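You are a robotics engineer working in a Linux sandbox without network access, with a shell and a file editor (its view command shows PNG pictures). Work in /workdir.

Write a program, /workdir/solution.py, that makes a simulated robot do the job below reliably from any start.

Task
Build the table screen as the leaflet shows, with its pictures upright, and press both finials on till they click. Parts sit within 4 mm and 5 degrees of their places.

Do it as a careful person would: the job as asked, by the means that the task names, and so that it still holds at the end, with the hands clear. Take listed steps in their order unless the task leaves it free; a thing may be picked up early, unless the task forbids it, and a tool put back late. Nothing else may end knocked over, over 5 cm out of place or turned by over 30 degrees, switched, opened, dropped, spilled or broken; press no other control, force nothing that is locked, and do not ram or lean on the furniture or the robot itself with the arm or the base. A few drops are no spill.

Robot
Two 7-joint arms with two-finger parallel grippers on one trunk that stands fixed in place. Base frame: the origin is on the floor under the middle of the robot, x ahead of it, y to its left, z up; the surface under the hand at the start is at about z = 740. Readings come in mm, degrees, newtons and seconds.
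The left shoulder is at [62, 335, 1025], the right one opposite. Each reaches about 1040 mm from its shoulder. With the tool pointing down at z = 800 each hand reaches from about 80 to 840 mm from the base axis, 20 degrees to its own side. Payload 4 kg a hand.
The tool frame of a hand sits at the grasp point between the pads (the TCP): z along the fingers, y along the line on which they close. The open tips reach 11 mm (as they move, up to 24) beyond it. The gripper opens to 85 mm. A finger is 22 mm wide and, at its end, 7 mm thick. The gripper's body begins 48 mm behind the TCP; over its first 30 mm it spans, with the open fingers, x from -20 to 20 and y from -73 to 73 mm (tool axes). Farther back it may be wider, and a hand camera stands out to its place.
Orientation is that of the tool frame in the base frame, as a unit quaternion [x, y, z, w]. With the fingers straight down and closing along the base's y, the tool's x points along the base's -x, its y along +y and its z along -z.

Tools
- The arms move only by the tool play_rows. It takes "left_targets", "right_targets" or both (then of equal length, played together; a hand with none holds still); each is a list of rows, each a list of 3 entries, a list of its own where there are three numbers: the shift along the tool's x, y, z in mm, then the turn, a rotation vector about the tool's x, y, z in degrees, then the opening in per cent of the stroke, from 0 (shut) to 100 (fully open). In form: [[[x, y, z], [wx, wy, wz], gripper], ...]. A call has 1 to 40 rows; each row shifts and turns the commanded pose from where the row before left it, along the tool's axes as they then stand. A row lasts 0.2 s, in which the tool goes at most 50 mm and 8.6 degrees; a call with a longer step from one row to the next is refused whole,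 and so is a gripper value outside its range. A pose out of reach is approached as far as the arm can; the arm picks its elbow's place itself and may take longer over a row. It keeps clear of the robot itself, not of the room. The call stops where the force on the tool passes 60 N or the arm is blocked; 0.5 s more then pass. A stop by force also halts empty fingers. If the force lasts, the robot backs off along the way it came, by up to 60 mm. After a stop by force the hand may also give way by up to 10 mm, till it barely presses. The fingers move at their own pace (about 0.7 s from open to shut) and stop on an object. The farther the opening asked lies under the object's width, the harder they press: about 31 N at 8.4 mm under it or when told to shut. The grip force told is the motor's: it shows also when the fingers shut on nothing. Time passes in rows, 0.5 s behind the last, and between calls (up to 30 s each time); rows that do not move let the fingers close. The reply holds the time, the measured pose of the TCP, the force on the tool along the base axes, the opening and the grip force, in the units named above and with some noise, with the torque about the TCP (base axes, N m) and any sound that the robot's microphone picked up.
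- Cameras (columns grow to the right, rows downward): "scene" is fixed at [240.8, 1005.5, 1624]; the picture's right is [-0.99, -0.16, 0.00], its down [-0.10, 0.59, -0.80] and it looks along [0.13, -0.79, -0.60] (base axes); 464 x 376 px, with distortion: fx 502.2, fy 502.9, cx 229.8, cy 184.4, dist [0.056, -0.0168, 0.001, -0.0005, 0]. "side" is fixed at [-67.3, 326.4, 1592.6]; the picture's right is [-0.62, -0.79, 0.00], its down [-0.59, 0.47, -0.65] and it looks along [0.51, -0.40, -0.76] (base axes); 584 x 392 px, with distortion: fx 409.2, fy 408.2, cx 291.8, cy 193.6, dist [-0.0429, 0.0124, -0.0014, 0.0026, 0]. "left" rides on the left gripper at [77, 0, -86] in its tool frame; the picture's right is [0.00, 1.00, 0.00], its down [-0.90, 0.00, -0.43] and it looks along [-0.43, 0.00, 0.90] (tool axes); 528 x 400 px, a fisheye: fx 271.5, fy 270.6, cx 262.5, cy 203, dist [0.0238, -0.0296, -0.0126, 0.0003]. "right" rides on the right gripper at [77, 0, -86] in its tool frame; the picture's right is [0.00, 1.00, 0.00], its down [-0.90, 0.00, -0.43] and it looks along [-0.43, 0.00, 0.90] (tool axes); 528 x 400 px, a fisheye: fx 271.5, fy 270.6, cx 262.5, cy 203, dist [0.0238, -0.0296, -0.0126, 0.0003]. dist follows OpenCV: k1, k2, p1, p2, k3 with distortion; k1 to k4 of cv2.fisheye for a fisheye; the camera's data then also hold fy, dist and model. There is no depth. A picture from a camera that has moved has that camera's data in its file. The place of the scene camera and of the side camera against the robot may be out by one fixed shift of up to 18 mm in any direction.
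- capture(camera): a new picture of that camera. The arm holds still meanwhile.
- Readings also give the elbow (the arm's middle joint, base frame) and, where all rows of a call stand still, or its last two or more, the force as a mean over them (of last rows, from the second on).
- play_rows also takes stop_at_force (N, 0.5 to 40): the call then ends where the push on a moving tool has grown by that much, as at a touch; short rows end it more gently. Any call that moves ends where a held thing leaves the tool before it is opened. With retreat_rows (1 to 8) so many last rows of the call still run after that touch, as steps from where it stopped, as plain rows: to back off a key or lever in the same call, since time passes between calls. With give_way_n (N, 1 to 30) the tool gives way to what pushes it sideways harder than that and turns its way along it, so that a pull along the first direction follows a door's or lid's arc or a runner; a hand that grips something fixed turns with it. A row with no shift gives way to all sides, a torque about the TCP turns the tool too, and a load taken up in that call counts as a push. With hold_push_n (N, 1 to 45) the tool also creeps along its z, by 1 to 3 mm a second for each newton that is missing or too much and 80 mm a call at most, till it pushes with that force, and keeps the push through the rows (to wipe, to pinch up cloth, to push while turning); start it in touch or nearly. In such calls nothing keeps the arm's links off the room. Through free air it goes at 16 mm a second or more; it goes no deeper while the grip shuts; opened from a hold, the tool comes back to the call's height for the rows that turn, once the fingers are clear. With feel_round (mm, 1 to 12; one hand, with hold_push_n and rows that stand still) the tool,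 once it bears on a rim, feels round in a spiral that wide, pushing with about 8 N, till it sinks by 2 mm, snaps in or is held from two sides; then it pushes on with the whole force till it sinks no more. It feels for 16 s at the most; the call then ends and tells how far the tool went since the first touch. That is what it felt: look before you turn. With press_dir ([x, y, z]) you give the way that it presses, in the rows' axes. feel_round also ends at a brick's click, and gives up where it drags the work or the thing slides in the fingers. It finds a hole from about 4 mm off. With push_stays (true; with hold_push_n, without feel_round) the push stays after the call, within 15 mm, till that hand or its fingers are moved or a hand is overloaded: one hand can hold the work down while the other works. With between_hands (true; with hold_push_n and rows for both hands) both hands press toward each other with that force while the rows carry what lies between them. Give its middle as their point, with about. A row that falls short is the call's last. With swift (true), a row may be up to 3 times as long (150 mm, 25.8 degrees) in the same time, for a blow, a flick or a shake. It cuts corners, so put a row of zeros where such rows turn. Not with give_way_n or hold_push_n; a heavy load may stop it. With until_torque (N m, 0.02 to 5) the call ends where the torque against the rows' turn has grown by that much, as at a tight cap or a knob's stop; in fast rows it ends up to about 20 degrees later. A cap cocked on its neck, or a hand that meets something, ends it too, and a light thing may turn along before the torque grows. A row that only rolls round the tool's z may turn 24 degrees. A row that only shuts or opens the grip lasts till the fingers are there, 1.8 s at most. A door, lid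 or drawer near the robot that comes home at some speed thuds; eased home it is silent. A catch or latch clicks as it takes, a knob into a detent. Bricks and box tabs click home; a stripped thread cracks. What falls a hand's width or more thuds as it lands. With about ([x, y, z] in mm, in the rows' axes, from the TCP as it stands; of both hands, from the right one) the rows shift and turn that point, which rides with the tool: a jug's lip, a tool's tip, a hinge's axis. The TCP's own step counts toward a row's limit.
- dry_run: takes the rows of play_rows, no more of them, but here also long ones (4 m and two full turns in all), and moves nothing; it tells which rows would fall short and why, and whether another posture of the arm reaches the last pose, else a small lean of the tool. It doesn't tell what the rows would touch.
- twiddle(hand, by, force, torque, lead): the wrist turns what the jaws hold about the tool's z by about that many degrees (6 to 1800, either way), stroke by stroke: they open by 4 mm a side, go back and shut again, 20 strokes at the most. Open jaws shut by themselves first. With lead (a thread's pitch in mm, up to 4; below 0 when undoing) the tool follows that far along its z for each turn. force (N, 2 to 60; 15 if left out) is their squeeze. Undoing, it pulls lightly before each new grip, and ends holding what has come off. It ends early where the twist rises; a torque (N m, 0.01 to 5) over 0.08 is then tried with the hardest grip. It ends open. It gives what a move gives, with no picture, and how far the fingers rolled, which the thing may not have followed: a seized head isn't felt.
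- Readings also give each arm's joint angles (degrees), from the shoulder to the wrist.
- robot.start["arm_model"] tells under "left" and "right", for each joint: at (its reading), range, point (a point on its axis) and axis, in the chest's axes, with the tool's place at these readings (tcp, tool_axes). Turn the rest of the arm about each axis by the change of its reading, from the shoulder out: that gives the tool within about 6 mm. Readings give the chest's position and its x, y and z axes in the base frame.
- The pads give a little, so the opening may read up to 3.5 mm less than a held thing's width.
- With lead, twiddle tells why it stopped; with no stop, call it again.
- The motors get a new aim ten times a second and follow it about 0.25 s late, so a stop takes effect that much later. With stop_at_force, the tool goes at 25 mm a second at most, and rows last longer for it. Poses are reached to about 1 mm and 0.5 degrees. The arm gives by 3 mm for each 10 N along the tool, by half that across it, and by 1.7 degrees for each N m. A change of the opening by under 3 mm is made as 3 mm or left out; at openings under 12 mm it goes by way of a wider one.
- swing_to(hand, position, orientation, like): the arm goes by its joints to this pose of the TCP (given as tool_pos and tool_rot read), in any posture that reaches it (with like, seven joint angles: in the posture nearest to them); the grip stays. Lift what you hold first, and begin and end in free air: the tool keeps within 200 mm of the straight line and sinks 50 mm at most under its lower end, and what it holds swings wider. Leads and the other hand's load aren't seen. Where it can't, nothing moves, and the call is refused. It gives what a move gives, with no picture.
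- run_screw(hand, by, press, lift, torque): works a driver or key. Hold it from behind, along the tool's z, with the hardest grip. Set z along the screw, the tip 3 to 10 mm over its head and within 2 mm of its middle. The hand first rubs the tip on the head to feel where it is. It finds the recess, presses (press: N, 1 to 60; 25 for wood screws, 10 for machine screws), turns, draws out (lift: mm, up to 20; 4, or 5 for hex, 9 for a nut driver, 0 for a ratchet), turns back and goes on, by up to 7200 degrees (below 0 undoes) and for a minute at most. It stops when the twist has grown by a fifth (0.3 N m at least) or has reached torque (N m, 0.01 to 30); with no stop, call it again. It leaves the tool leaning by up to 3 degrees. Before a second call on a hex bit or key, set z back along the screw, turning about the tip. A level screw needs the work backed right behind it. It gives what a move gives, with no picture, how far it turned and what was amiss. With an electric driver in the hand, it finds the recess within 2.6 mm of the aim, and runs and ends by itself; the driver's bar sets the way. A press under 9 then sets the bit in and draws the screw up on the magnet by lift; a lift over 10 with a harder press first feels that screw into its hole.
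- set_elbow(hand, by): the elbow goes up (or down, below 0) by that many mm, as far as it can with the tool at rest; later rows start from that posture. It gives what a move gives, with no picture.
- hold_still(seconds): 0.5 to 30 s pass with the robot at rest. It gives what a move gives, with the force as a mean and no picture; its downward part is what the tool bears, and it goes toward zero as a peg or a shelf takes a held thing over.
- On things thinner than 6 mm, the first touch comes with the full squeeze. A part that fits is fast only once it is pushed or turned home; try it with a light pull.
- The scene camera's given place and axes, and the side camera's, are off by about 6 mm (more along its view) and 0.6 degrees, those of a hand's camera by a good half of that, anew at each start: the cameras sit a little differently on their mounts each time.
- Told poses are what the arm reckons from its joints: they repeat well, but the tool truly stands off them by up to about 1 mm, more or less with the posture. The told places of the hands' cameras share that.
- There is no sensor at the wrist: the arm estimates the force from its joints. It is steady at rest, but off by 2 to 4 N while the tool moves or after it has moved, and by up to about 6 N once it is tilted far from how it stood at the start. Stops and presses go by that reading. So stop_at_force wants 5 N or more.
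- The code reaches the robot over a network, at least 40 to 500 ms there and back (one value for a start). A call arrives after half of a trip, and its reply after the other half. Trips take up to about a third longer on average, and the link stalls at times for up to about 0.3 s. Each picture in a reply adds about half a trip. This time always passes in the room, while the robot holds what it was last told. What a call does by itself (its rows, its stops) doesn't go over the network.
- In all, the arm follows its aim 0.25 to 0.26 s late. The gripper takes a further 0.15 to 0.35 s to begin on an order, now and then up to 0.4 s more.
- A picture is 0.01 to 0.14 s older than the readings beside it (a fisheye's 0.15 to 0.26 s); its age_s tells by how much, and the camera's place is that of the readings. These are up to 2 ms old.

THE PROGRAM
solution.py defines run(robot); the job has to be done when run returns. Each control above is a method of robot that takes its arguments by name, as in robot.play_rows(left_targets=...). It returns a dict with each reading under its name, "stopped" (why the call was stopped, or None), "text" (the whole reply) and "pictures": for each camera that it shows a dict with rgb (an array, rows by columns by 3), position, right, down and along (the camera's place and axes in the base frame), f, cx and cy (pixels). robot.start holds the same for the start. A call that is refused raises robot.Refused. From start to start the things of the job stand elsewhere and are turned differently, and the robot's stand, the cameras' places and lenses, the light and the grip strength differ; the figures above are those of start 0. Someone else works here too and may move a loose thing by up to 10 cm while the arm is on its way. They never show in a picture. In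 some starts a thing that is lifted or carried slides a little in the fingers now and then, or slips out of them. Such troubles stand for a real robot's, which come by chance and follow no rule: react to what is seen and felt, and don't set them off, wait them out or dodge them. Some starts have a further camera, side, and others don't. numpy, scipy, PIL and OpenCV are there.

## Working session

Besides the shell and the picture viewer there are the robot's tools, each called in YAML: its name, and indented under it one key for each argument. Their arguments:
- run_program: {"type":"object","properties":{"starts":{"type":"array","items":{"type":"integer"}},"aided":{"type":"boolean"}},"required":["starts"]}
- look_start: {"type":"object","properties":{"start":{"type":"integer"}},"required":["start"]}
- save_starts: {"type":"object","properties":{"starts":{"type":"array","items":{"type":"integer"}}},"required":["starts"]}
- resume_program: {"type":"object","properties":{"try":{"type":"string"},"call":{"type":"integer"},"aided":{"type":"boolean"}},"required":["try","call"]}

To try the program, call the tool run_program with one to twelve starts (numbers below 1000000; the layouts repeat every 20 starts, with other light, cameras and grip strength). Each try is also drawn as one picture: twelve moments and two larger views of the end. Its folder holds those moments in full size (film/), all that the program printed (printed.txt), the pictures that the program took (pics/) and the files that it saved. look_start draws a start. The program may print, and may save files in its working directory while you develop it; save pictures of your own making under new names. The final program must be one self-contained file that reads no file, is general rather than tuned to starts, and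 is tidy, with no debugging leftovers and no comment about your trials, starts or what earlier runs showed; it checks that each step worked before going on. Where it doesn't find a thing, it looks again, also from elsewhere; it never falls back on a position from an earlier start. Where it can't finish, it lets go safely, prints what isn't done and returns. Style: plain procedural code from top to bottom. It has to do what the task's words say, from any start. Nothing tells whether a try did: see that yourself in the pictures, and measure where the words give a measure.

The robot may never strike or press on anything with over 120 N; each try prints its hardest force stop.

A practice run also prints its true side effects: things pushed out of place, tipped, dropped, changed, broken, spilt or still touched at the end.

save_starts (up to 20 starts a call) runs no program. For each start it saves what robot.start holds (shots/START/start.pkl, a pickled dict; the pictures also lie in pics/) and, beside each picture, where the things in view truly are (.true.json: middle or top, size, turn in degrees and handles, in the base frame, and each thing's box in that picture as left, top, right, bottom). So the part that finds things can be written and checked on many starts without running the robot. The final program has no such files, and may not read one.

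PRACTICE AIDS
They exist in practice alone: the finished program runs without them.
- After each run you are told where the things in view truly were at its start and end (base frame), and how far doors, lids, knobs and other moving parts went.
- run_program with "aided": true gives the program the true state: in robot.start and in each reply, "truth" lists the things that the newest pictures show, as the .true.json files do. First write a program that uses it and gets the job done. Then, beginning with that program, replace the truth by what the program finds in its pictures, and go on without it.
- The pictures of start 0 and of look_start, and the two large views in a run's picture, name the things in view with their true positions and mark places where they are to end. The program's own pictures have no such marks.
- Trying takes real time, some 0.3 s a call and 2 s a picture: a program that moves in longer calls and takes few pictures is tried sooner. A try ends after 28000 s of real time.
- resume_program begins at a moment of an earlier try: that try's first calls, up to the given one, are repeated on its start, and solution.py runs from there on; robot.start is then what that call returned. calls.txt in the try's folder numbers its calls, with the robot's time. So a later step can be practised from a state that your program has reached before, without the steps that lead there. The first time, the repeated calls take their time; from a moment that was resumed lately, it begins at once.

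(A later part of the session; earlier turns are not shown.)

```bash
cd /workdir && cat src/f_building.py
```

```text
# ---------------------------------------------------------------- putting parts in

# The heights over its seat at which each part is first lined up, and at which it meets its counterpart.
ARRIVAL = {"brace": 52, "post": 115, "narrow panel": 197, "middle rail": 157, "plum panel": 143, "top rail": 60, "finial": 42}
MOUTH = {"brace": 13.7, "post": 19.7, "narrow panel": 160, "middle rail": 120, "plum panel": 106, "top rail": 22.5, "finial": 10.5}
# The hand cannot follow these two all the way between the posts; they slide the rest down their grooves.
SLIDES_DOWN = {"narrow panel": 50, "middle rail": 35}
# How far a part may be from its supposed pose between the pads, and in its seat.
IN_THE_FINGERS = np.array([3, 0.2, 3, 0.3, 5, 0.2])
IN_ITS_SEAT = np.array([0.5, 0.5, 0.3, 0.6, 0.6, 0.5])
BETWEEN_CAMERAS = np.array([0.8, 0.8, 0.8, 0.08, 0.08, 0.08])
PADS = shift(z=14)


def lowest_lift(kind, pose, width, others):
    """How near to its seat the hand can bring a part without touching anything, or None if not near enough."""
    def free(lift):
        return all(clearance(hand_at(shift(z=lift) @ pose, opening), others) > (4 if kind in SLIDES_DOWN else 2.5)
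                   for opening in (width + 12, width))

    lowest = SLIDES_DOWN.get(kind, 0)
    if not all(free(lowest + more) for more in (0, 10, 20)):
        return None
    for step in (8, 2):
        while lowest >= step and free(lowest - step):
            lowest -= step
    return lowest


def way_to_seat(hand, item, seat, grasp):
    """Of the seat's like poses, the one in which this hand best puts the part in; the drop that is left
    and how awkward it all is. None if the hand cannot do it."""
    kind, others, base, ways = item["kind"], things_about(item), the_base()["pose"], []
    seats = [] if grasp["rough"] else [seat @ same for same in ALIKE.get(kind, [turn()])]
    for way in sorted(seats, key=lambda one: (base @ one @ grasp["pose"])[:3, 2] @ [-0.5, SIDE[hand], 0]):
        pose = base @ way @ grasp["pose"]
        if len(ways) == 3 or pose[2, 2] > 0.3 or clearance(hand_at(way_in(pose)[-1], grasp["width"] + 12), others) < 3:
            continue
        drop = lowest_lift(kind, pose, grasp["width"], others)
        if drop is not None:
            effort = strain(hand, [shift(z=ARRIVAL[kind]) @ pose, *way_in(shift(z=drop) @ pose)[::4]], others)
            ways += [(way, drop, effort + drop / 4)] if effort < np.inf else []
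    return min(ways, key=lambda way: way[2], default=None)


def takeovers(giver, item, seat, hold):
    """The grasps in which the other hand could take a part from this hold and then seat it."""
    def apart(first, second):
        return distance_between(first, second, 3) > 2.5

    giving = hand_at(hold["pose"], hold["width"] + 12)
    for grasp in [] if hold["rough"] else grasps(item["kind"]):
        taking = hand_at(grasp["pose"], grasp["width"] + 12)
        if (not grasp["rough"] and apart(hand_at(hold["pose"], hold["width"]), hand_at(grasp["pose"], grasp["width"]))
                and all(apart(giving, dict(taking, pose=pose)) for pose in way_in(grasp["pose"]))
                and all(apart(taking, dict(giving, pose=pose)) for pose in way_in(hold["pose"])[1:])
                and way_to_seat(OTHER[giver], item, seat, grasp)):
            yield grasp


def ways_to_take(item):
    return [(grasp["cost"] + extra, hand, grasp)
            for extra, hand in zip((0, 4), hands_for(item)) for grasp in grasps(item["kind"])]


def direct_grasp(item, seat):
    """The best (hand, grasp, opening) for taking a part and seating it without a change of hold, or None."""
    best, least = None, np.inf
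    for cost, hand, grasp in ways_to_take(item):
        room = cost < least and not grasp["rough"] and room_to_take(hand, item, grasp)
        way = room and cost + room[1] < least and way_to_seat(hand, item, seat, grasp)
        if way and cost + room[1] + way[2] < least:
            best, least = (hand, grasp, room[0]), cost + room[1] + way[2]
    return best


def choose_grasp(item, seat):
    """A direct grasp; else one from which the other hand can take over; else any that is good for moving the part."""
    choice = direct_grasp(item, seat)
    if choice:
        return choice
    rooms = [(cost, hand, grasp, room_to_take(hand, item, grasp)) for cost, hand, grasp in ways_to_take(item)]
    choices = [(hand, grasp, room[0]) for cost, hand, grasp, room in sorted(
        (one for one in rooms if one[3]), key=lambda one: one[0] + 3 * one[3][1])]
    upright = [choice for choice in choices if grasp_pose(item, choice[1])[2, 2] < -0.98]
    choice = next((choice for choice in choices[:8] if next(takeovers(choice[0], item, seat, choice[1]), None)), None)
    if not choice and not upright:
        raise Trouble(f"there is no way to take the {item['kind']}")
    return choice or upright[0]


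def watching_poses(hand, point, across):
    """Poses from which this hand's camera sees a point, best from along a level line through it."""
    poses = []
    for swerve in range(0, 360, 20):
        for elevation, cost in ((28, 0), (42, 1), (14, 1.5), (55, 3)):
            towards_eye = carry(turn(z=heading(across) + swerve) @ turn(y=-elevation), X)
            for distance in (200, 250, 310):
                for roll in (0, 90, -90, 180):
                    camera = frame(point + distance * towards_eye, -towards_eye, UP) @ turn(z=roll) @ turn(x=-6)
                    pose = camera @ arms[hand]["fingers"]
                    away = np.linalg.norm(wrist_at(pose) - arms[hand]["points"][1] - [250, 0, 0])
                    poses.append((cost + 5 * np.sin(np.radians(swerve)) ** 2 + distance / 40 + abs(roll) / 180
                                  + max(0, away - 250) / 60, pose))
    return [pose for _, pose in sorted(poses, key=lambda pair: pair[0])]


def watch(robot, hand, item, point, coming):
    """Brings the free hand to where it sees the held part meet its counterpart, clear of the poses to come."""
    holder, others = OTHER[hand], obstacles(hand)
    others += [hand_at(pose, arms[holder]["width"] + 12) for pose in coming]
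    points = carry(item["pose"], item["shape"]["points"][::3])
    points = points[np.argsort(np.linalg.norm(points - point, axis=1))[:len(points) * 2 // 3]]
    points = np.vstack([points, points - [0, 0, 30]])
    blockers = [one for one in things_about(item) if one["kind"] != "base"] + [hand_at(where(holder), arms[holder]["width"])]
    if arms[hand]["opening"] < 85:
        set_opening(robot, hand, 85.0)
    for most_hidden, most_strain in ((0.25, 3), (0.25, 9), (0.5, 9)):
        tried = 0
        for pose in watching_poses(hand, point, where(holder)[:3, 1]):
            if tried == 6 or SIDE[hand] * (wrist_at(pose) - wrist_at(where(holder)))[1] < 40:
                continue
            eye = (pose @ inverse(arms[hand]["fingers"]))[:3, 3]
            hidden = cast(eye, unit(points - eye), blockers)[0] < np.linalg.norm(points - eye, axis=1) - 12
            if hidden.mean() < most_hidden and clearance_along(hand, [pose], others) > 20 and strain(
                    hand, [pose], others) < most_strain:
                if travel(robot, hand, pose):
                    return
                tried += 1
        park(robot, hand)
    raise Trouble(f"the {hand} hand finds no place to watch from")


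def fit_frame(views, item=None, freedom=None):
    """Fits the base, the parts on it with their play, the second camera and maybe one more part."""
    base, parts = the_base(), seated()
    base["pose"] = shift(*base["pose"][:3, 3]) @ turn(z=heading(base["pose"][:3, 0]))
    for part in parts:
        part["pose"] = base["pose"] @ part["seat"]
    freedoms = [([part], None, IN_ITS_SEAT) for part in parts] + ([([item], *freedom)] if item else [])
    freedoms += [([base] + parts, base["pose"], [2, 2, 0.4, 0.05, 0.05, 1]), (views[1:], None, BETWEEN_CAMERAS)]
    return fit(views, [base] + parts + ([item] if item else []), scene + [view["gripper"] for view in views], freedoms,
               ((3, 2, 2),) if item else ((8, 5, 3), (3, 2, 2)))


def look_at_frame(robot, hand):
    """Both hands' views, with the base and its parts found in them as this hand's camera sees the world."""
    views = look(robot, hand, OTHER[hand])
    for _ in range(2):
        supposed, shares = the_base()["pose"], fit_frame(views)
        if max(shares[0], np.mean(shares)) > 0.35:
            return views
        the_base()["pose"] = supposed
        if not find_base([corrected(view) for view in views], around(the_base(), 260)):
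            break
    raise Trouble("the base is not where it was")


def best_of(views, item, guesses, freedom):
    """Fits a part from each guess and leaves it at the best; the first guess is favoured. Gives the share met."""
    results = []
    for number, pose in enumerate(guesses):
        item["pose"] = pose
        share = fit(views, [item], scene + [view["gripper"] for view in views], [([item], *freedom)], ((8, 5, 3), (3, 2)))[0]
        results.append((share - 0.02 * (number > 0), item["pose"]))
    share, item["pose"] = max(results, key=lambda result: result[0])
    return share


def between_pads(hand, pose):
    """The pose nearest to this one that a part can take by sliding and turning between the pads."""
    pads, first = where(hand) @ PADS, inverse(PADS) @ arms[hand]["first grip"]
    return pads @ nudge(step_between(pads, pose @ inverse(first)) * [1, 0, 1, 0, 1, 0]) @ first


def measure_in_hand(robot, hand, item):
    """Learns where the frame is and how the part sits in the fingers. Tells whether that is much as supposed."""
    views, arm = look_at_frame(robot, hand), arms[hand]
    pads, supposed = where(hand) @ PADS, between_pads(hand, where(hand) @ arm["grip"])
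    for angles in ((0,), (0, 10, -10, 22, -22)):
        guesses = [pads @ shift(z=down) @ turn(y=angle) @ inverse(pads) @ supposed
                   for down in (0, 7, 14, 21, 28, -7) for angle in angles]
        share = best_of(views, item, guesses, (pads, IN_THE_FINGERS))
        if share > 0.6:
            break
    if share < 0.3:
        item["pose"] = supposed
        raise Trouble(f"the {item['kind']} cannot be made out in the hand")
    item["pose"] = between_pads(hand, item["pose"])
    fit_frame(views, item, (pads, IN_THE_FINGERS))
    arm["grip"] = inverse(where(hand)) @ item["pose"]
    distance, angle = gap(inverse(supposed) @ pads, inverse(item["pose"]) @ pads)
    return distance < 7 and angle < 10


def over_seat(seat, lift):
    """The pose of a part so high over its seat. What goes between or onto the posts follows their lean."""
    base, posts = the_base()["pose"], [part for part in seated() if part["kind"] == "post"]
    if len(posts) < 2:
        return shift(z=lift) @ base @ seat
    level = min(seat[2, 3] + lift - 33, 180) * UP
    due = np.array([carry(post["seat"], level) for post in posts])
    lean = np.array([carry(inverse(base) @ post["pose"], level) for post in posts]) - due
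    slope = (lean[1] - lean[0]) / (due[1, 0] - due[0, 0])
    x, y, _ = lean.mean(0) + slope * seat[0, 3] + seat[:3, 3]
    return base @ shift(x, y, lift) @ turn(z=np.degrees(slope[1])) @ shift(-seat[0, 3]) @ seat


def tool_over(hand, seat, lift, aside=np.eye(4)):
    return over_seat(seat, lift) @ aside @ inverse(arms[hand]["grip"])


def misfit(item, pose):
    """How far the part's foot is from that of a pose, across and upward, and by what angle it is turned."""
    offset = item["pose"][:3, 3] - pose[:3, 3]
    angle = np.degrees(np.arccos(min(1.0, item["pose"][2, 2]))) if item["kind"] == "finial" else gap(item["pose"], pose)[1]
    return np.linalg.norm(offset[:2]), offset[2], angle


def half_length(item):
    return 80 if item["shape"]["half"][0] > 50 else 8


def height_left(item, seat):
    """How far the higher end of the part's foot is over its seat."""
    return misfit(item, the_base()["pose"] @ seat)[1] + half_length(item) * abs(item["pose"][2, 0])


def line_up(robot, hand, item, seat, lift, aside=np.eye(4)):
    """Holds the part over its seat and corrects the hand till the pictures show it there."""
    for _ in range(4):
        if not measure_in_hand(robot, hand, item):
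            raise Trouble(f"the {item['kind']} has slid in the fingers")
        across, up, angle = misfit(item, over_seat(seat, lift))
        if across > 20:
            raise Trouble("the base has been moved")
        go(robot, hand, tool_over(hand, seat, lift, aside), 4, stop_at_force=10)
        if across < 3 and abs(up) < 4 and angle < (5 if item["kind"] == "finial" else 2):
            return
    raise Trouble(f"the {item['kind']} does not line up")


def enter(robot, hand, item, seat):
    """Lowers the part a little way into its counterpart. Where it meets the rim, it tries again beside, in a spiral."""
    kind, mouth = item["kind"], MOUTH[item["kind"]]
    for attempt in range(16):
        radius = 0.6 * np.sqrt(max(0, attempt - 1))
        twist = min(1.5, np.degrees(radius / half_length(item))) * np.sin(1.7 * attempt)
        aside = shift(*carry(turn(z=137.5 * attempt), radius * X)) @ turn(z=twist)
        line_up(robot, hand, item, seat, mouth + 6, aside)
        move(robot, hand, tool_over(hand, seat, mouth - 6, aside), 1.5, stop_at_force=7)
        if height_left(item, seat) < mouth - 3:
            measure_in_hand(robot, hand, item)
            if height_left(item, seat) < mouth - 3:
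                return
        go(robot, hand, shift(z=max(8, mouth + 6 - misfit(item, over_seat(seat, 0))[1] + half_length(item) * abs(
            item["pose"][2, 0]))) @ aimed(hand), 3)
    raise Trouble(f"the {kind} does not find its way in")


def slide_home(robot, hand, item, seat, drop):
    for force in (8, 14, 20):
        move(robot, hand, tool_over(hand, seat, drop or -1.5), 2, stop_at_force=force)
        if height_left(item, seat) < drop + 2.5:
            return
        measure_in_hand(robot, hand, item)


def clicked():
    return any("snap" in sound or "click" in sound for sound in sounds[-1:])


def press_till_click(robot, hand, item, seat):
    for _ in range(3):
        move(robot, hand, tool_over(hand, seat, -7), 0.7, stop_at_force=35)
        if clicked():
            return
        measure_in_hand(robot, hand, item)
        if height_left(item, seat) < 1:
            return
    raise Trouble("the finial does not click")


def sits_in(item, seat):
    place = the_base()["pose"] @ seat
    across, up, angle = misfit(dict(item, pose=likest(item, place)), place)
    return across < 3.5 and -6 < up < 3 and angle < (8 if item["kind"] == "finial" else 4)


def check_seat(robot, hand, item, seat):
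    item["pose"] = the_base()["pose"] @ seat
    views = look_at_frame(robot, hand)
    place = the_base()["pose"] @ seat
    share = best_of(views, item, [shift(z=up) @ place for up in (0, 8, 16, 24)], (place, [1, 1, 3, 1, 1.5, 1]))
    if share < 0.25 or not sits_in(item, seat):
        raise Trouble(f"the {item['kind']} does not sit in its place")
    item["seat"], item["pose"] = seat, place


def seat_part(robot, hand, item, seat, drop):
    """Takes the held part to its seat, puts it in, lets go and looks whether it sits."""
    kind = item["kind"]
    coming = way_in(tool_over(hand, seat, drop))[::4]
    reach(robot, hand, tool_over(hand, seat, ARRIVAL[kind]), coming)
    watch(robot, OTHER[hand], item, over_seat(seat, MOUTH[kind] + (55 if kind == "post" else 10))[:3, 3], coming)
    sounds.clear()
    try:
        for lift, following in ((ARRIVAL[kind], 69), (69, MOUTH[kind] + 6)) if kind == "post" else (
                (ARRIVAL[kind], MOUTH[kind] + 6),):
            line_up(robot, hand, item, seat, lift)
            go(robot, hand, tool_over(hand, seat, following), 3, stop_at_force=8)
        enter(robot, hand, item, seat)
        if kind == "finial":
            press_till_click(robot, hand, item, seat)
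        else:
            slide_home(robot, hand, item, seat, drop)
    except Trouble:
        if arms[hand]["held"] and height_left(item, seat) < ARRIVAL[kind]:
            move(robot, hand, shift(z=ARRIVAL[kind] - height_left(item, seat)) @ aimed(hand), 3, stop_at_force=10)
        raise
    let_go(robot, hand, rise=12)
    check_seat(robot, hand, item, seat)


def meeting_poses(giver, item, grasp):
    """Poses of a held part at which both hands can hold it, leaning in from their own sides."""
    taker, hold, others = OTHER[giver], inverse(arms[giver]["grip"]), things_about(item)
    own, new = hold[:3, 2], grasp["pose"][:3, 2]
    between = frame((hold[:3, 3] + grasp["pose"][:3, 3]) / 2, own + new, own - new)
    for z, y, x, yaw, lean in product((860, 950, 1060), (0, 130, -130, 250, -250), (520, 440, 600), (0, 30, -30), (0, 25)):
        pose = shift(x, y, z) @ turn(z=yaw) @ turn(y=-lean) @ frame((0, 0, 0), -Z, Y if giver == "right" else -Y) @ inverse(between)
        giving, taking = (way_in(pose @ one)[::4] for one in (hold, grasp["pose"]))
        if clearance(dict(item, pose=pose), others) < 30 or min(clearance(hand_at(one, 50), others) for one in giving + taking) < 30:
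            continue
        joints = next(postures(giver, giving, others), None)
        if joints is not None and strain(giver, giving, others) + strain(taker, taking, others + limbs(giver, joints)) < 5:
            yield pose


def hand_over(robot, giver, item, seat):
    """Passes the part to the other hand in a grasp that is good for seating it. Tells whether there was one."""
    taker = OTHER[giver]
    for grasp in islice(takeovers(giver, item, seat, present_grasp(giver)), 6):
        pose = next(meeting_poses(giver, item, grasp), None)
        if pose is None:
            continue
        giving = way_in(pose @ inverse(arms[giver]["grip"]))[::4]
        reach(robot, giver, giving[0], giving[1:])
        set_opening(robot, taker, grasp["width"] + 12)
        taking = item["pose"] @ grasp["pose"]
        if not travel(robot, taker, taking @ shift(z=-1.6 * STAND_OFF), [taking]):
            park(robot, taker)
            if not travel(robot, taker, taking @ shift(z=-1.6 * STAND_OFF), [taking]):
                raise Trouble(f"the {taker} hand cannot get at the {item['kind']}")
        for back in (STAND_OFF, STAND_OFF - 20):
            go(robot, taker, item["pose"] @ grasp["pose"] @ shift(z=-back), 10, stop_at_force=10)
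            views = look(robot, taker, giver)
            if fit(views, [item], scene + [view["gripper"] for view in views], [
                    ([item], where(giver) @ PADS, [3, 1.2, 3, 3, 5, 3]), (views[1:], None, BETWEEN_CAMERAS)])[0] < 0.3:
                raise Trouble(f"the {item['kind']} cannot be made out in the hand")
            arms[giver]["grip"] = inverse(where(giver)) @ item["pose"]
        close_on(robot, taker, item, grasp, item["pose"] @ grasp["pose"])
        let_go(robot, giver)
        go(robot, giver, aimed(giver) @ shift(z=-50), 15)
        return True
    return False


def fit_part(robot, kind, seat):
    """Gets a part of this kind into a hand that can seat it, and seats it."""
    for _ in range(5):
        if holder():
            hand = holder()
            item, grasp = arms[hand]["held"], present_grasp(hand)
        else:
            loose = [item for item in of_kind(kind) if "seat" not in item]
            if not loose:
                raise Trouble(f"no {kind} is to be seen")
            for item in loose:
                if kind != "finial" and sits_in(item, seat):
                    item["seat"] = inverse(the_base()["pose"]) @ likest(item, the_base()["pose"] @ seat)
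                    return
            in_the_way = [item for item in loose if clearance(item, [the_base()] + seated()) < 10]
            item = next((item for item in in_the_way or loose if direct_grasp(item, seat)), (in_the_way or loose)[0])
            hand, grasp = pick_up(robot, item, lambda: choose_grasp(item, seat))
        way = way_to_seat(hand, item, seat, grasp)
        if way:
            seat_part(robot, hand, item, *way[:2])
            return
        if grasp["rough"] or not hand_over(robot, hand, item, seat):
            lay_down(robot, hand, lambda: direct_grasp(item, seat))
    raise Trouble(f"no hand can bring the {kind} to its seat")


def build(robot):
    """Works through the leaflet; after a mishap it looks afresh and goes on from what it sees."""
    mishaps = 0
    while len(seated()) < len(SEATS) and mishaps < 8:
        kind, seat = SEATS[len(seated())]
        try:
            if not of_kind("base") or (mishaps and (holder() is None or mishaps % 3 == 0)):
                survey(robot, (0, 0, 25, -25)[mishaps % 4])
            fit_part(robot, kind, seat)
            mishaps = 0
        except (Trouble, robot.Refused) as trouble:
            print(f"Trying again: {trouble}")
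            mishaps += 1


def finish(robot):
    """Leaves both hands empty and clear of the work."""
    for hand in HANDS:
        try:
            if arms[hand]["held"]:
                lay_down(robot, hand, lambda: True)
            park(robot, hand)
        except (Trouble, robot.Refused) as trouble:
            print(f"While clearing away: {trouble}")


def run(robot):
    set_up_arms(robot.start)
    views = [make_view(robot.start["pictures"][hand], hand, where(hand), arms[hand]["width"]) for hand in HANDS]
    for view in views:
        learn_table_looks(view)
    scene[:] = [thing("table", shift(z=TABLE)), thing("mast", shift(z=TABLE)), find_wall(views[1])]
    build(robot)
    finish(robot)
    missing = [kind for kind, _ in SEATS[len(seated()):]]
    print(f"Not done: {', '.join(missing)}" if missing else "The screen is built.")
```

```bash
cd /workdir && cat tools/mock.py tools/mockall.sh tools/rec.py tools/resume.py tools/dbg.py tools/build.sh tools/notes.sh; nproc
```

```text
"""kinematic mock: no pictures, perception stubbed by the recorded scene"""
import sys; sys.path.insert(0,'/workdir/tools')
from dbg import *
from scipy.spatial.transform import Rotation as Ro
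class Mock:
    class Refused(Exception): pass
    def __init__(s,m,st):
        s.m=m; s.start=st; m.set_up_arms(st); s.n=0; s.t=0; s.calls=[]
        s.a={h:dict(pose=a['pose'],q=a['joints'],w=85.) for h,a in m.arms.items()}; s.width=None
    def reply(s):
        r={'stopped':None,'text':'heard: snap'}; s.n+=1
        for h,a in s.a.items(): r.update({h+'_tool_pos':a['pose'][:3,3],h+'_tool_rot':Ro.from_matrix(a['pose'][:3,:3]).as_quat(),h+'_joint angles':a['q'],h+'_gripper_width':a['w'],h+'_ft_force':np.zeros(3)})
        return r
    def play_rows(s,**k):
        for h,a in s.a.items():
            for row in k.get(h+'_targets',[]):
                assert np.linalg.norm(row[0])<=50 and np.linalg.norm(row[1])<=8.6 and 0<=row[2]<=100
                a['pose']=a['pose']@s.m.nudge(row[0]+row[1]); q=s.m.solve(h,a['pose'],a['q']); s.t+=.2
                if q is None or abs(q-a['q']).max()>60 or (abs(q)>s.m.arms[h]['range'][:,1]).any(): print('      !!IK trouble',h,q,a['q'])
                if q is not None: a['q']=q
                if row[2]>0: a['w']=row[2]*.85
                elif s.width: a['w']=s.width; s.width=None
        s.t+=.8; return s.reply()
    def swing_to(s,hand,position,orientation,like):
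        a=s.a[hand]; T=s.m.shift(*position); T[:3,:3]=Ro.from_quat(orientation).as_matrix(); s.t+=1+abs(a['q']-like).max()/22
        a['pose']=T; a['q']=np.array(like); s.calls.append((hand,np.round(position),np.round(like))); return s.reply()
    def hold_still(s,seconds): s.t+=1; return s.reply()
def scene_of(m,s):
    if os.path.exists(f'/workdir/v/scene{s}.pkl') and s not in(8,17): S=pickle.load(open(f'/workdir/v/scene{s}.pkl','rb'))[0]
    else: S=[]
    L=pickle.load(open(rundir(s)+'/log.pkl','rb')); truth={}
    for t in L[0][2]['truth']+[t for e in L[1:] if isinstance(e[2],dict) for t in e[2].get('truth',[])]:
        if all(np.linalg.norm(np.subtract(t['centre'],o['centre']))>15 for o in truth.get(t['name'],[])): truth.setdefault(t['name'],[]).append(t)
    sh,tu=m.shift,m.turn; out=[]
    def flat(t,off): return sh(*t['centre'][:2],740)@tu(z=t['yaw']+off)
    out.append(('base',flat(truth['screen base'][0],0)))
    out+=[x for x in S if x[0]=='leaflet'] or [('leaflet',flat(truth['screen leaflet'][0],90))]
    for k in m.RACKS:
        P=flat(truth[k][0],90); out.append((k,P)); out+=[(p,P@x) for p,x in m.RACKS[k]]
    t=truth['middle rail'][0]; out.append(('middle rail',sh(*t['centre'])@tu(z=t['yaw'])@tu(x=t['tilt'])@sh(z=-7)))
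    t=truth['top rail'][0]; out+=[x for x in S if x[0]=='top rail'] or [('top rail',sh(*t['centre'])@tu(z=t['yaw'])@tu(x=t['tilt'])@sh(z=-18))]
    for t in truth['brass finial']: out.append(('finial',sh(*t['centre'])@tu(z=t['yaw']+(90 if t['tilt']!=90 else 0))@tu(y=90)@sh(z=-14.5)))
    return L[0][2],out
def trial(s,edit=None,verbose=False):
    m=module(); st,S=scene_of(m,s); r=Mock(m,st)
    if edit: S=edit(m,S)
    def rec(views):
        if not m.of_kind('base'): m.scene.extend(m.thing(*x) for x in S)
    m.fit=lambda *a,**k:[1]; m.find_base=lambda *a:True; m.recognise=rec; m.look=lambda robot,*h:[robot.hold_still(.5)][:0]; m.look_closely=lambda *a:(0,0); m.measure=lambda *a,**k:1
    co=m.close_on
    def close_on(robot,hand,item,grasp,*a): r.width=grasp['width']; return co(robot,hand,item,grasp,*a)
    m.close_on=close_on; sp=m.seat_part; info=[]
    def seat_part(robot,hand,item,seat,drop):
        t=time.time(); n=len(r.calls); g=m.inverse(m.arms[hand]['grip']); sp(robot,hand,item,seat,drop)
        info.append(f"{item['kind'][:3]}:{hand[0]}{np.degrees(np.arccos(-g[2,2])):.0f}/{len(r.calls)-n}")
    m.seat_part=seat_part
    for nm in('hand_over','lay_down'):
        def w(*a,f=getattr(m,nm),nm=nm): o=f(*a); info.append(nm.upper()+str(o or '')); return o
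        setattr(m,nm,w)
    if not verbose: m.print=lambda *a,**k:None if str(a[0]).startswith(('The screen',)) else print('    ',*a)
    if os.environ.get('FIRST'):
        def pr(*a):
            if str(a[0]).startswith('Trying'): raise KeyboardInterrupt(a[0])
        m.print=pr
    t=time.time()
    try: m.run(r); res='ok'
    except (m.Trouble,KeyboardInterrupt) as e: res=str(e)
    print(s,res,'cpu',round(time.time()-t),'sim',round(r.t),'calls',r.n,'swings',len(r.calls),' '.join(info),flush=True); return m,r
if __name__=='__main__':
    for s in map(int,sys.argv[1:]): trial(s)
#!/bin/bash
cd /workdir; export OMP_NUM_THREADS=1 OPENBLAS_NUM_THREADS=1
echo ${@:-$(seq 0 19)} | tr ' ' '\n' | xargs -P 2 -n 1 python3 tools/mock.py 2>&1


# ---- practice only: record every reply
import pickle as _pk, time as _tm, traceback as _tb, zlib as _zl, base64 as _b64, copy as _cp
_run = run
_NAME = {'base':'screen base','brace':'carved brace','post':'grooved post','plum panel':'plum blossom panel','finial':'brass finial','leaflet':'screen leaflet'}
class _Rec:
    def __init__(s, r): s._r = r; s.start = r.start; s.Refused = r.Refused; s.log = [('start', {}, r.start)]; s.snaps = []; s.truth = []; s.t = 0; s.share = 0
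    def __getattr__(s, n):
        def f(**k):
            try: o = getattr(s._r, n)(**k)
            except s.Refused as e: s.log.append((n, k, ('refused', str(e)))); _say('REFUSED', n, e); raise
            s.log.append((n, k, o)); s.t = o.get('time_s', s.t)
            if n != 'capture' and o.get('truth'): s.now = o['truth']
            if n == 'capture': s.truth = (o.get('truth') or []) + (s.truth if s.log[-2][0] == 'capture' else [])
            heard = [l for l in o['text'].split('\n') if not l.startswith(('time_s', 'left', 'right', 'chest')) and l.strip()] if n != 'capture' else []
            if o.get('stopped') or heard: _say('stop:', o.get('stopped'), heard, [o.get(h + '_ft_force') for h in HANDS])
            return o
        return f
def _say(*a):
    with open('notes.txt', 'a') as f: print(f'[{len(_R.log) - 1} t{_R.t:.0f}]', *a, file=f)
def _show(tag, hand, *names):
    o = _R.log[-1][2]
    print(tag, round(_R.t), np.round(arms[hand]['pose'][:3, 3], 1), arms[hand]['force'], (o.get('stopped') or '')[:17], [l[:90] for l in o['text'].split('\n') if not l.startswith(('time_s', 'left', 'right', 'chest', 'stopped')) and l.strip()] or '', end=' ')
    for n in names:
        c = [t for t in _R.now if t['name'] == _NAME.get(n, n)]
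        if c:
            t = min(c, key=lambda t: np.linalg.norm((arms[hand]['pose'][:3, 3] - t['centre']) * [1, 1, .2])); print('|', n[:4], *[int(v) for v in t['centre']], 'y', int(t['yaw']), 't', t['tilt'], 'foot', int(t['foot_top_z'][0] - 773), end=' ')
    print()
def _state():
    sc = [{k: v for k, v in i.items() if k != 'shape'} for i in scene]
    ar = {h: dict(a, held=next((n for n, i in enumerate(scene) if i is a['held']), None)) for h, a in arms.items()}
    return _cp.deepcopy((sc, ar))
def _restore(st):
    scene[:] = [dict(i, shape=SHAPES[i['kind']]) for i in st[0]]
    for h, a in st[1].items(): arms[h] = dict(a, held=None if a['held'] is None else scene[a['held']])
def _err(it):
    c = [t for t in _R.truth if t['name'] == _NAME.get(it['kind'], it['kind'])]
    if not c: return ''
    p = middle_of(it); t = min(c, key=lambda t: np.linalg.norm(p - t['centre']))
    ax = it['pose'][:3, 2] if it['kind'] == 'finial' else it['pose'][:3, 0]
    per = 180 if it['kind'] in ALIKE and it['kind'] != 'finial' else 360
    off = 90 if it['kind'] in ('leaflet', 'post board', 'panel board', 'brace') else 0
    return f"E{np.round(p - t['centre'], 1)} y{(heading(ax) - t['yaw'] - off + per / 2) % per - per / 2:.1f} t{np.degrees(np.arccos(min(1, it['pose'][2, 2]))):.1f}/{t['tilt']}"
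def _wrap(name, after=None):
    f = globals().get(name)
    if f is None: return
    def g(robot, *a, **k):
        idx = lambda x: ('item', next((n for n, i in enumerate(scene) if i is x), None)) if isinstance(x, dict) and 'shape' in x else None if callable(x) else x
        _R.snaps.append((name, len(_R.log) - 1, [idx(x) for x in a], _state()))
        old = [x['pose'] if isinstance(x, dict) and 'shape' in x else None for x in a]
        try: r = f(robot, *a, **k)
        except Trouble as e: _say(name, 'TROUBLE', e); raise
        if after: after(r, old, *a)
        return r
    globals()[name] = g
def _after_item(tag):
    def after(r, old, hand, item, *a):
        _say(tag, hand[0], item['kind'], np.round(r if r is not None else 0, 2), round(_R.share, 2), 'd', np.round(step_between(old[1] @ shift(*item['shape']['middle']), item['pose'] @ shift(*item['shape']['middle'])), 1), _err(item), ('| base ' + _err(the_base()) + ''.join(' p' + str(np.round(carry(inverse(the_base()['pose']) @ p['pose'], 175 * UP) - carry(p['seat'], 175 * UP), 1)[:2]) for p in seated() if p['kind'] == 'post')) if tag in ('meas', 'seat') else '')
    return after
_wrap('measure_in_hand', _after_item('meas')); _wrap('check_seat', _after_item('seat')); _wrap('look_around', lambda r, old, item: _after_item('around')(0, [0] + old, '-', item)); _wrap('look_closely', _after_item('close')); _wrap('fit_part'); _wrap('hand_over', lambda r, *a: _say('HAND OVER', r)); _wrap('lay_down', lambda *a: _say('LAID DOWN')); _wrap('seat_part'); _wrap('close_on', lambda r, o, h, i, g, *a: _say('grip', h[0], i['kind'], arms[h]['width'], 'cost', g['cost']))
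_bo, _bm = best_of, best_match
def best_of(*a): _R.share = _bo(*a); return _R.share
def best_match(*a):
    r = _bm(*a); _R.share = r['share'] if r else 0; return r
_wrap('survey', lambda *a: _say('survey', [(i['kind'][:8], round(i.get('share', 0), 2)) for i in scene[3:]]))
def run(robot):
    global _R
    np.set_printoptions(precision=2, suppress=True, linewidth=250, legacy='1.25')
    r = _R = _Rec(robot); t = _tm.time()
    try:
        if '_RESUME' in globals():
            _restore(_pk.loads(_b64.b64decode(_RESUME))); take_readings(r.start)
            for _a in arms.values(): _a['aim'] = _a['pose']
            globals().get('experiment', build)(r)
        else: _run(r)
    except Exception: _tb.print_exc(limit=-3)
    finally:
        for e in r.log:
            if isinstance(e[2], dict) and e[0] != 'start':
                for p in e[2].get('pictures', {}).values(): p['rgb'] = None
        _pk.dump(r.log, open('log.pkl', 'wb')); _pk.dump(r.snaps, open('snaps.pkl', 'wb')); print('real', round(_tm.time() - t), 'cpu', round(_tm.process_time()), 'sim', r.t)
"""resume.py RUN CALL [extra.py]: solution.py that restores the last snapshot at or before CALL"""
import sys,pickle,base64,subprocess
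S=pickle.load(open('runs/'+sys.argv[1]+'/snaps.pkl','rb'))
c=int(sys.argv[2]); s=[x for x in S if x[1]<=c][-1]
print('snapshot',s[0],s[1],[a if not hasattr(a,'shape') else 'arr' for a in s[2] if not isinstance(a,(list,dict))])
st=s[3]
txt=(open(sys.argv[3]).read() if len(sys.argv)>3 else '')+"\n_RESUME=%r\n"%base64.b64encode(pickle.dumps(st)).decode()
open('/tmp/extra.py','w').write(txt)
subprocess.run(['tools/build.sh','/tmp/extra.py'])
import sys,glob,pickle,types,time,os
import numpy as np
from PIL import Image,ImageDraw
np.set_printoptions(precision=2,suppress=True,linewidth=200)
def source():
    return ''.join(open(f).read() for f in sorted(glob.glob('/workdir/src/[a-z]_*.py')))
def module():
    m=types.ModuleType('sol'); open('/tmp/sol_src.py','w').write(source()); exec(compile(source(),'/tmp/sol_src.py','exec'),m.__dict__); return m
def draw(m,view,items,others,scale=2,crop=None,margin=25,gain=1.0):
    im=Image.fromarray(np.clip(view['rgb']*gain,0,255).astype(np.uint8)); im=im.resize((im.width*scale,im.height*scale),Image.BICUBIC); d=ImageDraw.Draw(im); allp=[]
    for it in items:
        e=m.outline(view,it,others)
        if not len(e['points']): continue
        T=m.inverse(view['pose'])@it['pose']; q,n,f,off=m.find_edges(view,e,T,2); p=m.to_pixels(view,m.carry(T,e['points'])); allp.append(p)
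        for a,ok,o in zip((p+.5)*scale,f,off):
            c=(0,255,0) if ok and abs(o)<.8 else (255,255,0) if ok else (255,0,255); d.rectangle([a[0]-.5,a[1]-.5,a[0]+.5,a[1]+.5],fill=c)
    if crop is True and allp:
        p=np.vstack(allp); crop=(max(0,p[:,0].min()-margin),max(0,p[:,1].min()-margin),min(528,p[:,0].max()+margin),min(400,p[:,1].max()+margin))
    if crop and crop is not True: im=im.crop([int(c*scale) for c in crop])
    return im.rotate(180)
def pack(ims,out='/workdir/v/a.png',width=1800):
    x=y=h=0; pos=[]
    for im in ims:
        if x+im.width>width and x: x=0;y+=h+2;h=0
        pos.append((x,y)); x+=im.width+2; h=max(h,im.height)
    W=Image.new('RGB',(max(p[0]+i.width for p,i in zip(pos,ims)),y+h))
    for p,im in zip(pos,ims): W.paste(im,p)
    W.save(out)
def oldview(m,f,width=85.1):
    r=pickle.load(open(f,'rb')); h=list(r['pictures'])[0]; T=m.shift(*r['pose'][0]); T[:3,:3]=r['pose'][1]
    if 'read' in r: width=r['read'][h+'_gripper_width']
    v=m.make_view(r['pictures'][h],h,T,width); v['r']=r; return v
def rundir(s,lo=8,hi=10):
    return sorted(d for d in glob.glob(f'/workdir/runs/*_start{s}') if lo<=int(os.path.basename(d)[:3])<=hi)[-1]
def load_run(m,d):
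    """views (with 'truth','call') of a recorded run"""
    L=pickle.load(open(d+'/log.pkl','rb')); st=L[0][2]; m.set_up_arms(st); V=[]
    files=sorted(f for f in glob.glob(d+'/pics/*.png') if not os.path.basename(f).startswith('000')); k=0
    first=[]
    for h in m.HANDS:
        a=m.arms[h]; v=m.make_view(st['pictures'][h],h,a['pose'],a['width']); v['reading']=a['pose']; v['call']=0; first.append(v)
    for i,(n,kw,o) in enumerate(L[1:],1):
        if not isinstance(o,dict): continue
        if n=='capture':
            h=kw['camera']; p=dict(o['pictures'][h]); p['rgb']=np.array(Image.open(files[k]).convert('RGB')); k+=1
            if h not in m.HANDS: continue
            a=m.arms[h]; v=m.make_view(p,h,a['pose'],a['width']); v['reading']=a['pose']; v['truth']=o.get('truth'); v['call']=i; V.append(v)
        elif 'left_tool_pos' in o: m.take_readings(o)
    return L,first,V
import copy,json
NAME={'base':'screen base','brace':'carved brace','post':'grooved post','plum panel':'plum blossom panel','finial':'brass finial','leaflet':'screen leaflet'}
class Run:
    """replays measure / look_closely snapshots offline"""
    def __init__(s,m,d):
        s.m=m; s.d='/workdir/runs/'+d; s.L=pickle.load(open(s.d+'/log.pkl','rb')); s.S=pickle.load(open(s.d+'/snaps.pkl','rb'))
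        s.Refused=RuntimeError
        caps=[i for i,e in enumerate(s.L) if e[0]=='capture' and isinstance(e[2],dict)]
        s.files={}
        fs=sorted(f for f in glob.glob(s.d+'/pics/*.png') if not os.path.basename(f).startswith('000'))
        for i in caps:
            f=f"{s.d}/pics/{i:03d}_{s.L[i][1]['camera']}.png"
            s.files[i]=f
        if not all(os.path.exists(f) for f in s.files.values()): s.files=dict(zip(caps,fs))
    def restore(s,snap):
        m=s.m; st=copy.deepcopy(snap[3]); m.scene[:]=[dict(i,shape=m.SHAPES[i['kind']]) for i in st[0]]
        for h,a in st[1].items(): m.arms[h]=dict(a,held=None if a['held'] is None else m.scene[a['held']])
        s.i=snap[1]
        return [m.scene[a[1]] if isinstance(a,tuple) and a[:1]==('item',) and a[1] is not None else a for a in snap[2]]
    def hold_still(s,**k):
        s.i+=1; assert s.L[s.i][0]=='hold_still',s.L[s.i][0]; s.truth=s.L[s.i][2].get('truth') or []; return s.L[s.i][2]
    def capture(s,camera):
        s.i+=1; n,k,o=s.L[s.i]; assert n=='capture' and k['camera']==camera
        p=dict(o['pictures'][camera]); p['rgb']=np.array(Image.open(s.files[s.i]).convert('RGB')); s.truth=s.truth+(o.get('truth') or [])
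        return dict(o,pictures={camera:p})
    def snaps(s,name,call=None): return [x for x in s.S if x[0]==name and (call is None or x[1]<call<=x[1]+3)]
    def true(s,it):
        c=[t for t in s.truth if t['name']==NAME.get(it['kind'],it['kind'])]
        p=s.m.middle_of(it); return min(c,key=lambda t:np.linalg.norm(p-t['centre'])) if c else None
def spy(m):
    if not hasattr(m,'_look'):
        m._look=m.look
        def look(*a): m.VIEWS=m._look(*a); return m.VIEWS
        m.look=look
#!/bin/bash
# usage: build.sh [extra.py]  -> solution.py with recorder
cd /workdir; cat src/[a-z]_*.py $1 tools/rec.py > solution.py; python3 -m py_compile solution.py && wc -l solution.py
#!/bin/bash
# notes.sh run from to
awk -v a=$2 -v b=$3 '{n=substr($1,2)+0; if(n>=a&&n<=b) print}' runs/$1/notes.txt | grep -v "fit_part TROUBLE" | sed -e 's/: the force on the tool.*//' | cut -c1-${4:-200}
2
```

```bash
cd /workdir && python3 - <<'E'
p='tools/mock.py'; s=open(p).read()
s=s.replace("m.look_closely=lambda *a:(0,0); m.measure=lambda *a,**k:1","m.look_closely=lambda *a:(0,0); m.measure_in_hand=lambda *a,**k:1; m.find_again=lambda *a:(0,0)\n    def cs(robot,hand,item,seat): item['seat'],item['pose']=seat,m.the_base()['pose']@seat\n    m.check_seat=cs")
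open(p,'w').write(s)
E
time FIRST=1 timeout 560 tools/mockall.sh
```

```text
0 ok cpu 15 sim 752 calls 293 swings 57 bra:r0/2 bra:r0/1 bra:r0/2 bra:r0/4 pos:r0/5 pos:r0/2 nar:l8/3 mid:l8/1 plu:l0/1 top:l0/1 fin:r90/4 LAY_DOWN fin:r90/3
1 ok cpu 17 sim 722 calls 262 swings 52 bra:r0/2 bra:r0/3 bra:r0/2 bra:r0/3 pos:r0/3 pos:r0/2 nar:l8/3 mid:l8/1 plu:l0/1 top:l8/1 fin:l90/3 fin:r90/3
3 ok cpu 11 sim 699 calls 266 swings 56 bra:r0/2 bra:r0/2 bra:r0/3 bra:r0/3 pos:r0/2 pos:r0/3 nar:l8/3 mid:l8/1 plu:l0/2 top:l0/1 fin:r90/4 fin:r75/3
2 ok cpu 14 sim 739 calls 272 swings 55 bra:r0/2 bra:r0/2 bra:r0/2 bra:r0/1 pos:r0/3 pos:r0/2 nar:l8/3 mid:l8/3 plu:l0/1 top:l0/1 fin:r90/4 fin:r90/3
5 ok cpu 17 sim 721 calls 274 swings 61 bra:r0/2 bra:r0/3 bra:r0/4 bra:r0/3 pos:r0/3 pos:r0/3 nar:l8/3 mid:l8/1 plu:l0/1 top:l0/1 fin:r90/5 fin:r90/4
4 ok cpu 18 sim 764 calls 301 swings 62 bra:r0/2 bra:r0/1 bra:r0/2 bra:r0/2 pos:r16/3 pos:r0/2 nar:l8/3 mid:l8/1 plu:l0/2 top:l0/5 fin:r75/4 LAY_DOWN fin:r90/4
6 Trying again: there is no way to take the finial cpu 11 sim 602 calls 218 swings 42 bra:r0/2 bra:r0/2 bra:r0/3 bra:r0/3 pos:r0/2 pos:r0/3 nar:l8/3 mid:l8/1 plu:l0/2 top:l8/1
8 ok cpu 15 sim 762 calls 282 swings 63 bra:r0/2 bra:r0/3 bra:r0/3 bra:r0/1 pos:r0/2 pos:r0/5 nar:l8/3 mid:l8/1 plu:l0/3 top:l0/1 fin:r90/4 fin:r90/4
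9 ok cpu 14 sim 760 calls 280 swings 59 bra:r0/2 bra:r0/1 bra:r0/2 bra:r0/1 pos:r0/3 pos:r0/2 nar:l8/3 mid:l8/3 plu:l0/3 top:l0/4 fin:r90/4 fin:r90/3
7 ok cpu 43 sim 773 calls 296 swings 62 bra:r0/2 bra:r0/3 bra:r0/2 bra:r0/4 pos:r0/4 pos:r0/2 nar:l8/3 mid:l0/1 plu:l0/1 top:l0/3 HAND_OVER LAY_DOWN fin:l90/2 fin:r90/4
10 ok cpu 16 sim 743 calls 282 swings 56 bra:r0/2 bra:r0/2 bra:r0/2 bra:r0/2 pos:r0/3 pos:r0/2 nar:l8/3 mid:l8/1 plu:l0/1 top:l0/1 fin:r75/3 fin:r90/4
11 ok cpu 17 sim 753 calls 288 swings 61 bra:r0/2 bra:r0/3 bra:r0/2 bra:r0/3 pos:r0/2 pos:r0/3 nar:l8/3 mid:l8/1 plu:l0/4 top:l0/1 fin:r90/3 LAY_DOWN fin:r90/4
13 ok cpu 18 sim 797 calls 293 swings 66 bra:r0/2 bra:r8/3 bra:r0/2 bra:r0/3 pos:r0/3 pos:r0/2 nar:l8/4 mid:l8/2 plu:l0/2 top:l8/5 fin:r75/3 LAY_DOWN fin:r90/4
12 ok cpu 23 sim 828 calls 316 swings 69 bra:r0/2 bra:r8/2 bra:r0/2 bra:r0/4 pos:r0/2 pos:r0/2 nar:l8/3 mid:l8/5 plu:l0/1 HAND_OVERTrue top:r0/3 fin:r75/3 LAY_DOWN fin:r90/4
14 ok cpu 18 sim 730 calls 288 swings 55 bra:r0/2 bra:r0/3 bra:r0/2 bra:r0/1 pos:r0/2 pos:r8/4 nar:l8/3 mid:l8/1 plu:l0/2 top:l0/1 fin:r90/3 LAY_DOWN fin:r75/3
15 ok cpu 26 sim 846 calls 299 swings 66 bra:r0/2 bra:r0/3 bra:r0/2 bra:r0/3 pos:r0/2 pos:r0/2 nar:l8/3 mid:l0/3 plu:l0/3 top:l8/5 fin:l90/3 LAY_DOWN fin:r90/4
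16 ok cpu 15 sim 710 calls 274 swings 59 bra:r0/4 bra:r0/1 bra:r0/2 bra:r0/1 pos:r0/4 pos:r0/3 nar:l8/3 mid:l8/1 plu:l0/1 top:l0/1 fin:r90/3 fin:r90/4
17 ok cpu 20 sim 780 calls 288 swings 57 bra:r0/2 bra:r0/1 bra:r0/3 bra:r0/1 pos:r0/2 pos:r0/2 nar:l8/3 mid:l8/3 plu:l0/1 HAND_OVERTrue top:r0/2 fin:r90/3 fin:r90/3
18 ok cpu 19 sim 764 calls 291 swings 67 bra:r0/2 bra:r0/3 bra:r0/2 bra:r0/3 pos:r0/2 pos:r0/3 nar:l8/3 mid:l8/3 plu:l0/4 top:l0/1 fin:r90/5 LAY_DOWN fin:r90/3
19 ok cpu 19 sim 771 calls 279 swings 61 bra:r0/3 bra:r0/1 bra:r0/4 bra:r0/1 pos:r0/3 pos:r0/4 nar:l8/3 mid:l8/1 plu:l0/1 top:l0/1 fin:r90/5 fin:l90/3
real	3m14.435s
user	6m11.417s
sys	0m0.992s
```

```bash
cd /workdir && cat > /tmp/t6.py <<'E'
import sys; sys.path.insert(0,'tools')
from mock import *
os.environ['FIRST']='1'
m,r=trial(6)
for it in m.of_kind('finial'):
    print(m.middle_of(it), it['pose'][:3,2], [(o['kind'],round(m.distance_between(o,it),1)) for o in m.scene if o is not it and m.distance_between(o,it)<50])
    for cost,hand,g in m.ways_to_take(it):
        pose=m.grasp_pose(it,g)
        if pose[2,2]<-.5: print(hand,cost,g['rough'],round(m.clearance(m.hand_at(pose,g['width']),m.things_about(it)),1),m.room_to_take(hand,it,g)) if hand=='left' and m.clearance(m.hand_at(pose,g['width']),m.things_about(it))>-3 else 0
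E
python3 /tmp/t6.py 2>&1 | head -70; grep -n finial runs/012_start6/notes.txt | cut -c1-220 | head -30
```

```text
6 Trying again: there is no way to take the finial cpu 12 sim 602 calls 218 swings 42 bra:r0/2 bra:r0/2 bra:r0/3 bra:r0/3 pos:r0/2 pos:r0/3 nar:l8/3 mid:l8/1 plu:l0/2 top:l8/1
[ 310.99 -292.02  749.  ] [0.24 0.97 0.  ] [('table', np.float64(0.0)), ('post board', np.float64(4.2))]
left 5.0 False -2.9 None
left 5.5 False -2.9 None
left 6.0 False -2.9 None
left 6.5 False -2.9 None
left 8.0 False -2.9 None
left 8.5 False -2.9 None
left 9.0 False -2.6 None
left 9.5 False -2.6 None
left 10.0 False -2.6 None
left 10.5 False -2.6 None
left 13.0 True -1.9 None
left 13.0 True -1.9 None
left 14.0 True -1.8 None
left 14.0 True -1.8 None
left 19.0 True 2.0 None
left 19.0 True 2.0 None
left 20.0 True 2.6 None
left 20.0 True 2.6 None
left 25.0 True -2.5 None
left 25.0 True -2.5 None
left 26.0 True -1.8 None
left 26.0 True -1.8 None
left 46.0 True -1.4 None
left 46.0 True -1.4 None
left 47.0 True -1.4 None
left 47.0 True -1.4 None
left 67.0 True 2.0 None
left 67.0 True 2.0 None
left 68.0 True 2.0 None
left 68.0 True 2.0 None
left 70.0 True -2.5 None
left 70.0 True -2.5 None
left 71.0 True -1.8 None
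left 71.0 True -1.8 None
left 73.0 True 2.0 None
left 73.0 True 2.0 None
left 74.0 True 4.0 None
left 74.0 True 4.0 None
left 79.0 True 1.3 None
left 79.0 True 1.3 None
left 80.0 True 1.3 None
left 80.0 True 1.3 None
left 86.0 True -1.8 None
left 86.5 True -1.8 None
left 121.0 True 2.0 None
left 121.0 True 2.0 None
left 122.0 True 4.0 None
left 122.0 True 4.0 None
left 124.0 True 0.1 None
left 124.0 True 0.1 None
left 125.0 True 0.1 None
left 125.0 True 0.1 None
left 127.0 True 2.0 None
left 127.0 True 2.0 None
left 128.0 True 4.0 None
left 128.0 True 4.0 None
left 131.0 True -1.8 None
left 131.0 True -1.8 None
left 133.0 True 2.0 None
left 133.0 True 2.0 None
left 134.0 True 4.0 None
left 134.0 True 4.0 None
left 139.0 True -0.8 None
left 139.5 True -0.8 None
left 140.0 True -0.5 None
left 140.5 True -0.5 None
left 146.0 True -2.4 None
left 146.5 True -2.4 None
1:[27 t73] survey [('base', 0), ('leaflet', 0.86), ('post boa', 0.87), ('panel bo', 0.76), ('post', 0.85), ('post', 0.82), ('plum pan', 0.79), ('narrow p', 0.87), ('brace', 0.85), ('brace', 0.85), ('brace', 0.86), ('brac
57:[354 t660] close r finial [ 10.84 159.79] 0.64 d [ 10.5  -1.9   1.7 159.2   1.  -13.7] E[-5.  -0.1 -7.3] y-97.0 t92.0/88 | base 
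58:[354 t660] fit_part TROUBLE there is no way to take the finial
59:[382 t741] survey [('base', 0), ('brace', 0.85), ('brace', 0.85), ('brace', 0.86), ('brace', 0.92), ('post', 0.85), ('post', 0.82), ('narrow p', 0.87), ('middle r', 0.78), ('plum pan', 0.79), ('top rail', 0.71), ('lea
60:[386 t757] close r finial [ 8.62 35.1 ] 0.68 d [  6.2   1.3   5.8 -22.1  27.1   2.8] E[-8.  -3.7 -2.4] y86.2 t104.0/88 | base 
61:[390 t769] close r finial [ 10.01 176.26] 0.68 d [   1.4    2.4   -9.6 -175.4   -2.8  -17.1] E[ 1.5 -0.7 -1.4] y-97.5 t87.1/88 | base 
62:[394 t780] close r finial [ 6.79 11.37] 0.68 d [  3.8   3.6  -4.4  -2.2 -11.2  -0. ] E[-3.8  0.5 -5.4] y-95.1 t76.0/88 | base 
63:[394 t780] fit_part TROUBLE there is no way to take the finial
64:[421 t842] survey [('base', 0), ('brace', 0.85), ('brace', 0.85), ('brace', 0.86), ('brace', 0.92), ('post', 0.85), ('post', 0.82), ('narrow p', 0.87), ('middle r', 0.78), ('plum pan', 0.79), ('top rail', 0.71), ('lea
65:[425 t857] close r finial [ 4.59 91.13] 0.67 d [ -1.1   0.2   4.5  25.2 -75.8 -43.9] E[-5.2 -3.1  4.5] y114.5 t11.2/88 | base 
66:[425 t857] fit_part TROUBLE there is no way to take the finial
67:[452 t942] survey [('base', 0), ('brace', 0.85), ('brace', 0.85), ('brace', 0.86), ('brace', 0.92), ('post', 0.85), ('post', 0.82), ('narrow p', 0.87), ('middle r', 0.78), ('plum pan', 0.79), ('top rail', 0.71), ('lea
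68:[452 t942] fit_part TROUBLE there is no way to take the finial
69:[478 t1018] survey [('base', 0), ('brace', 0.85), ('brace', 0.85), ('brace', 0.86), ('brace', 0.92), ('post', 0.85), ('post', 0.82), ('narrow p', 0.87), ('middle r', 0.78), ('plum pan', 0.79), ('top rail', 0.71), ('le
70:[478 t1018] fit_part TROUBLE there is no way to take the finial
71:[504 t1095] survey [('base', 0), ('brace', 0.85), ('brace', 0.85), ('brace', 0.86), ('brace', 0.92), ('post', 0.85), ('post', 0.82), ('narrow p', 0.87), ('middle r', 0.78), ('plum pan', 0.79), ('top rail', 0.71), ('le
72:[504 t1095] fit_part TROUBLE there is no way to take the finial
73:[530 t1160] survey [('base', 0), ('brace', 0.85), ('brace', 0.85), ('brace', 0.86), ('brace', 0.92), ('post', 0.85), ('post', 0.82), ('narrow p', 0.87), ('middle r', 0.78), ('plum pan', 0.79), ('top rail', 0.71), ('le
74:[530 t1160] fit_part TROUBLE there is no way to take the finial
75:[556 t1249] survey [('base', 0), ('brace', 0.85), ('brace', 0.85), ('brace', 0.86), ('brace', 0.92), ('post', 0.85), ('post', 0.82), ('narrow p', 0.87), ('middle r', 0.78), ('plum pan', 0.79), ('top rail', 0.71), ('le
76:[556 t1249] fit_part TROUBLE there is no way to take the finial
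```

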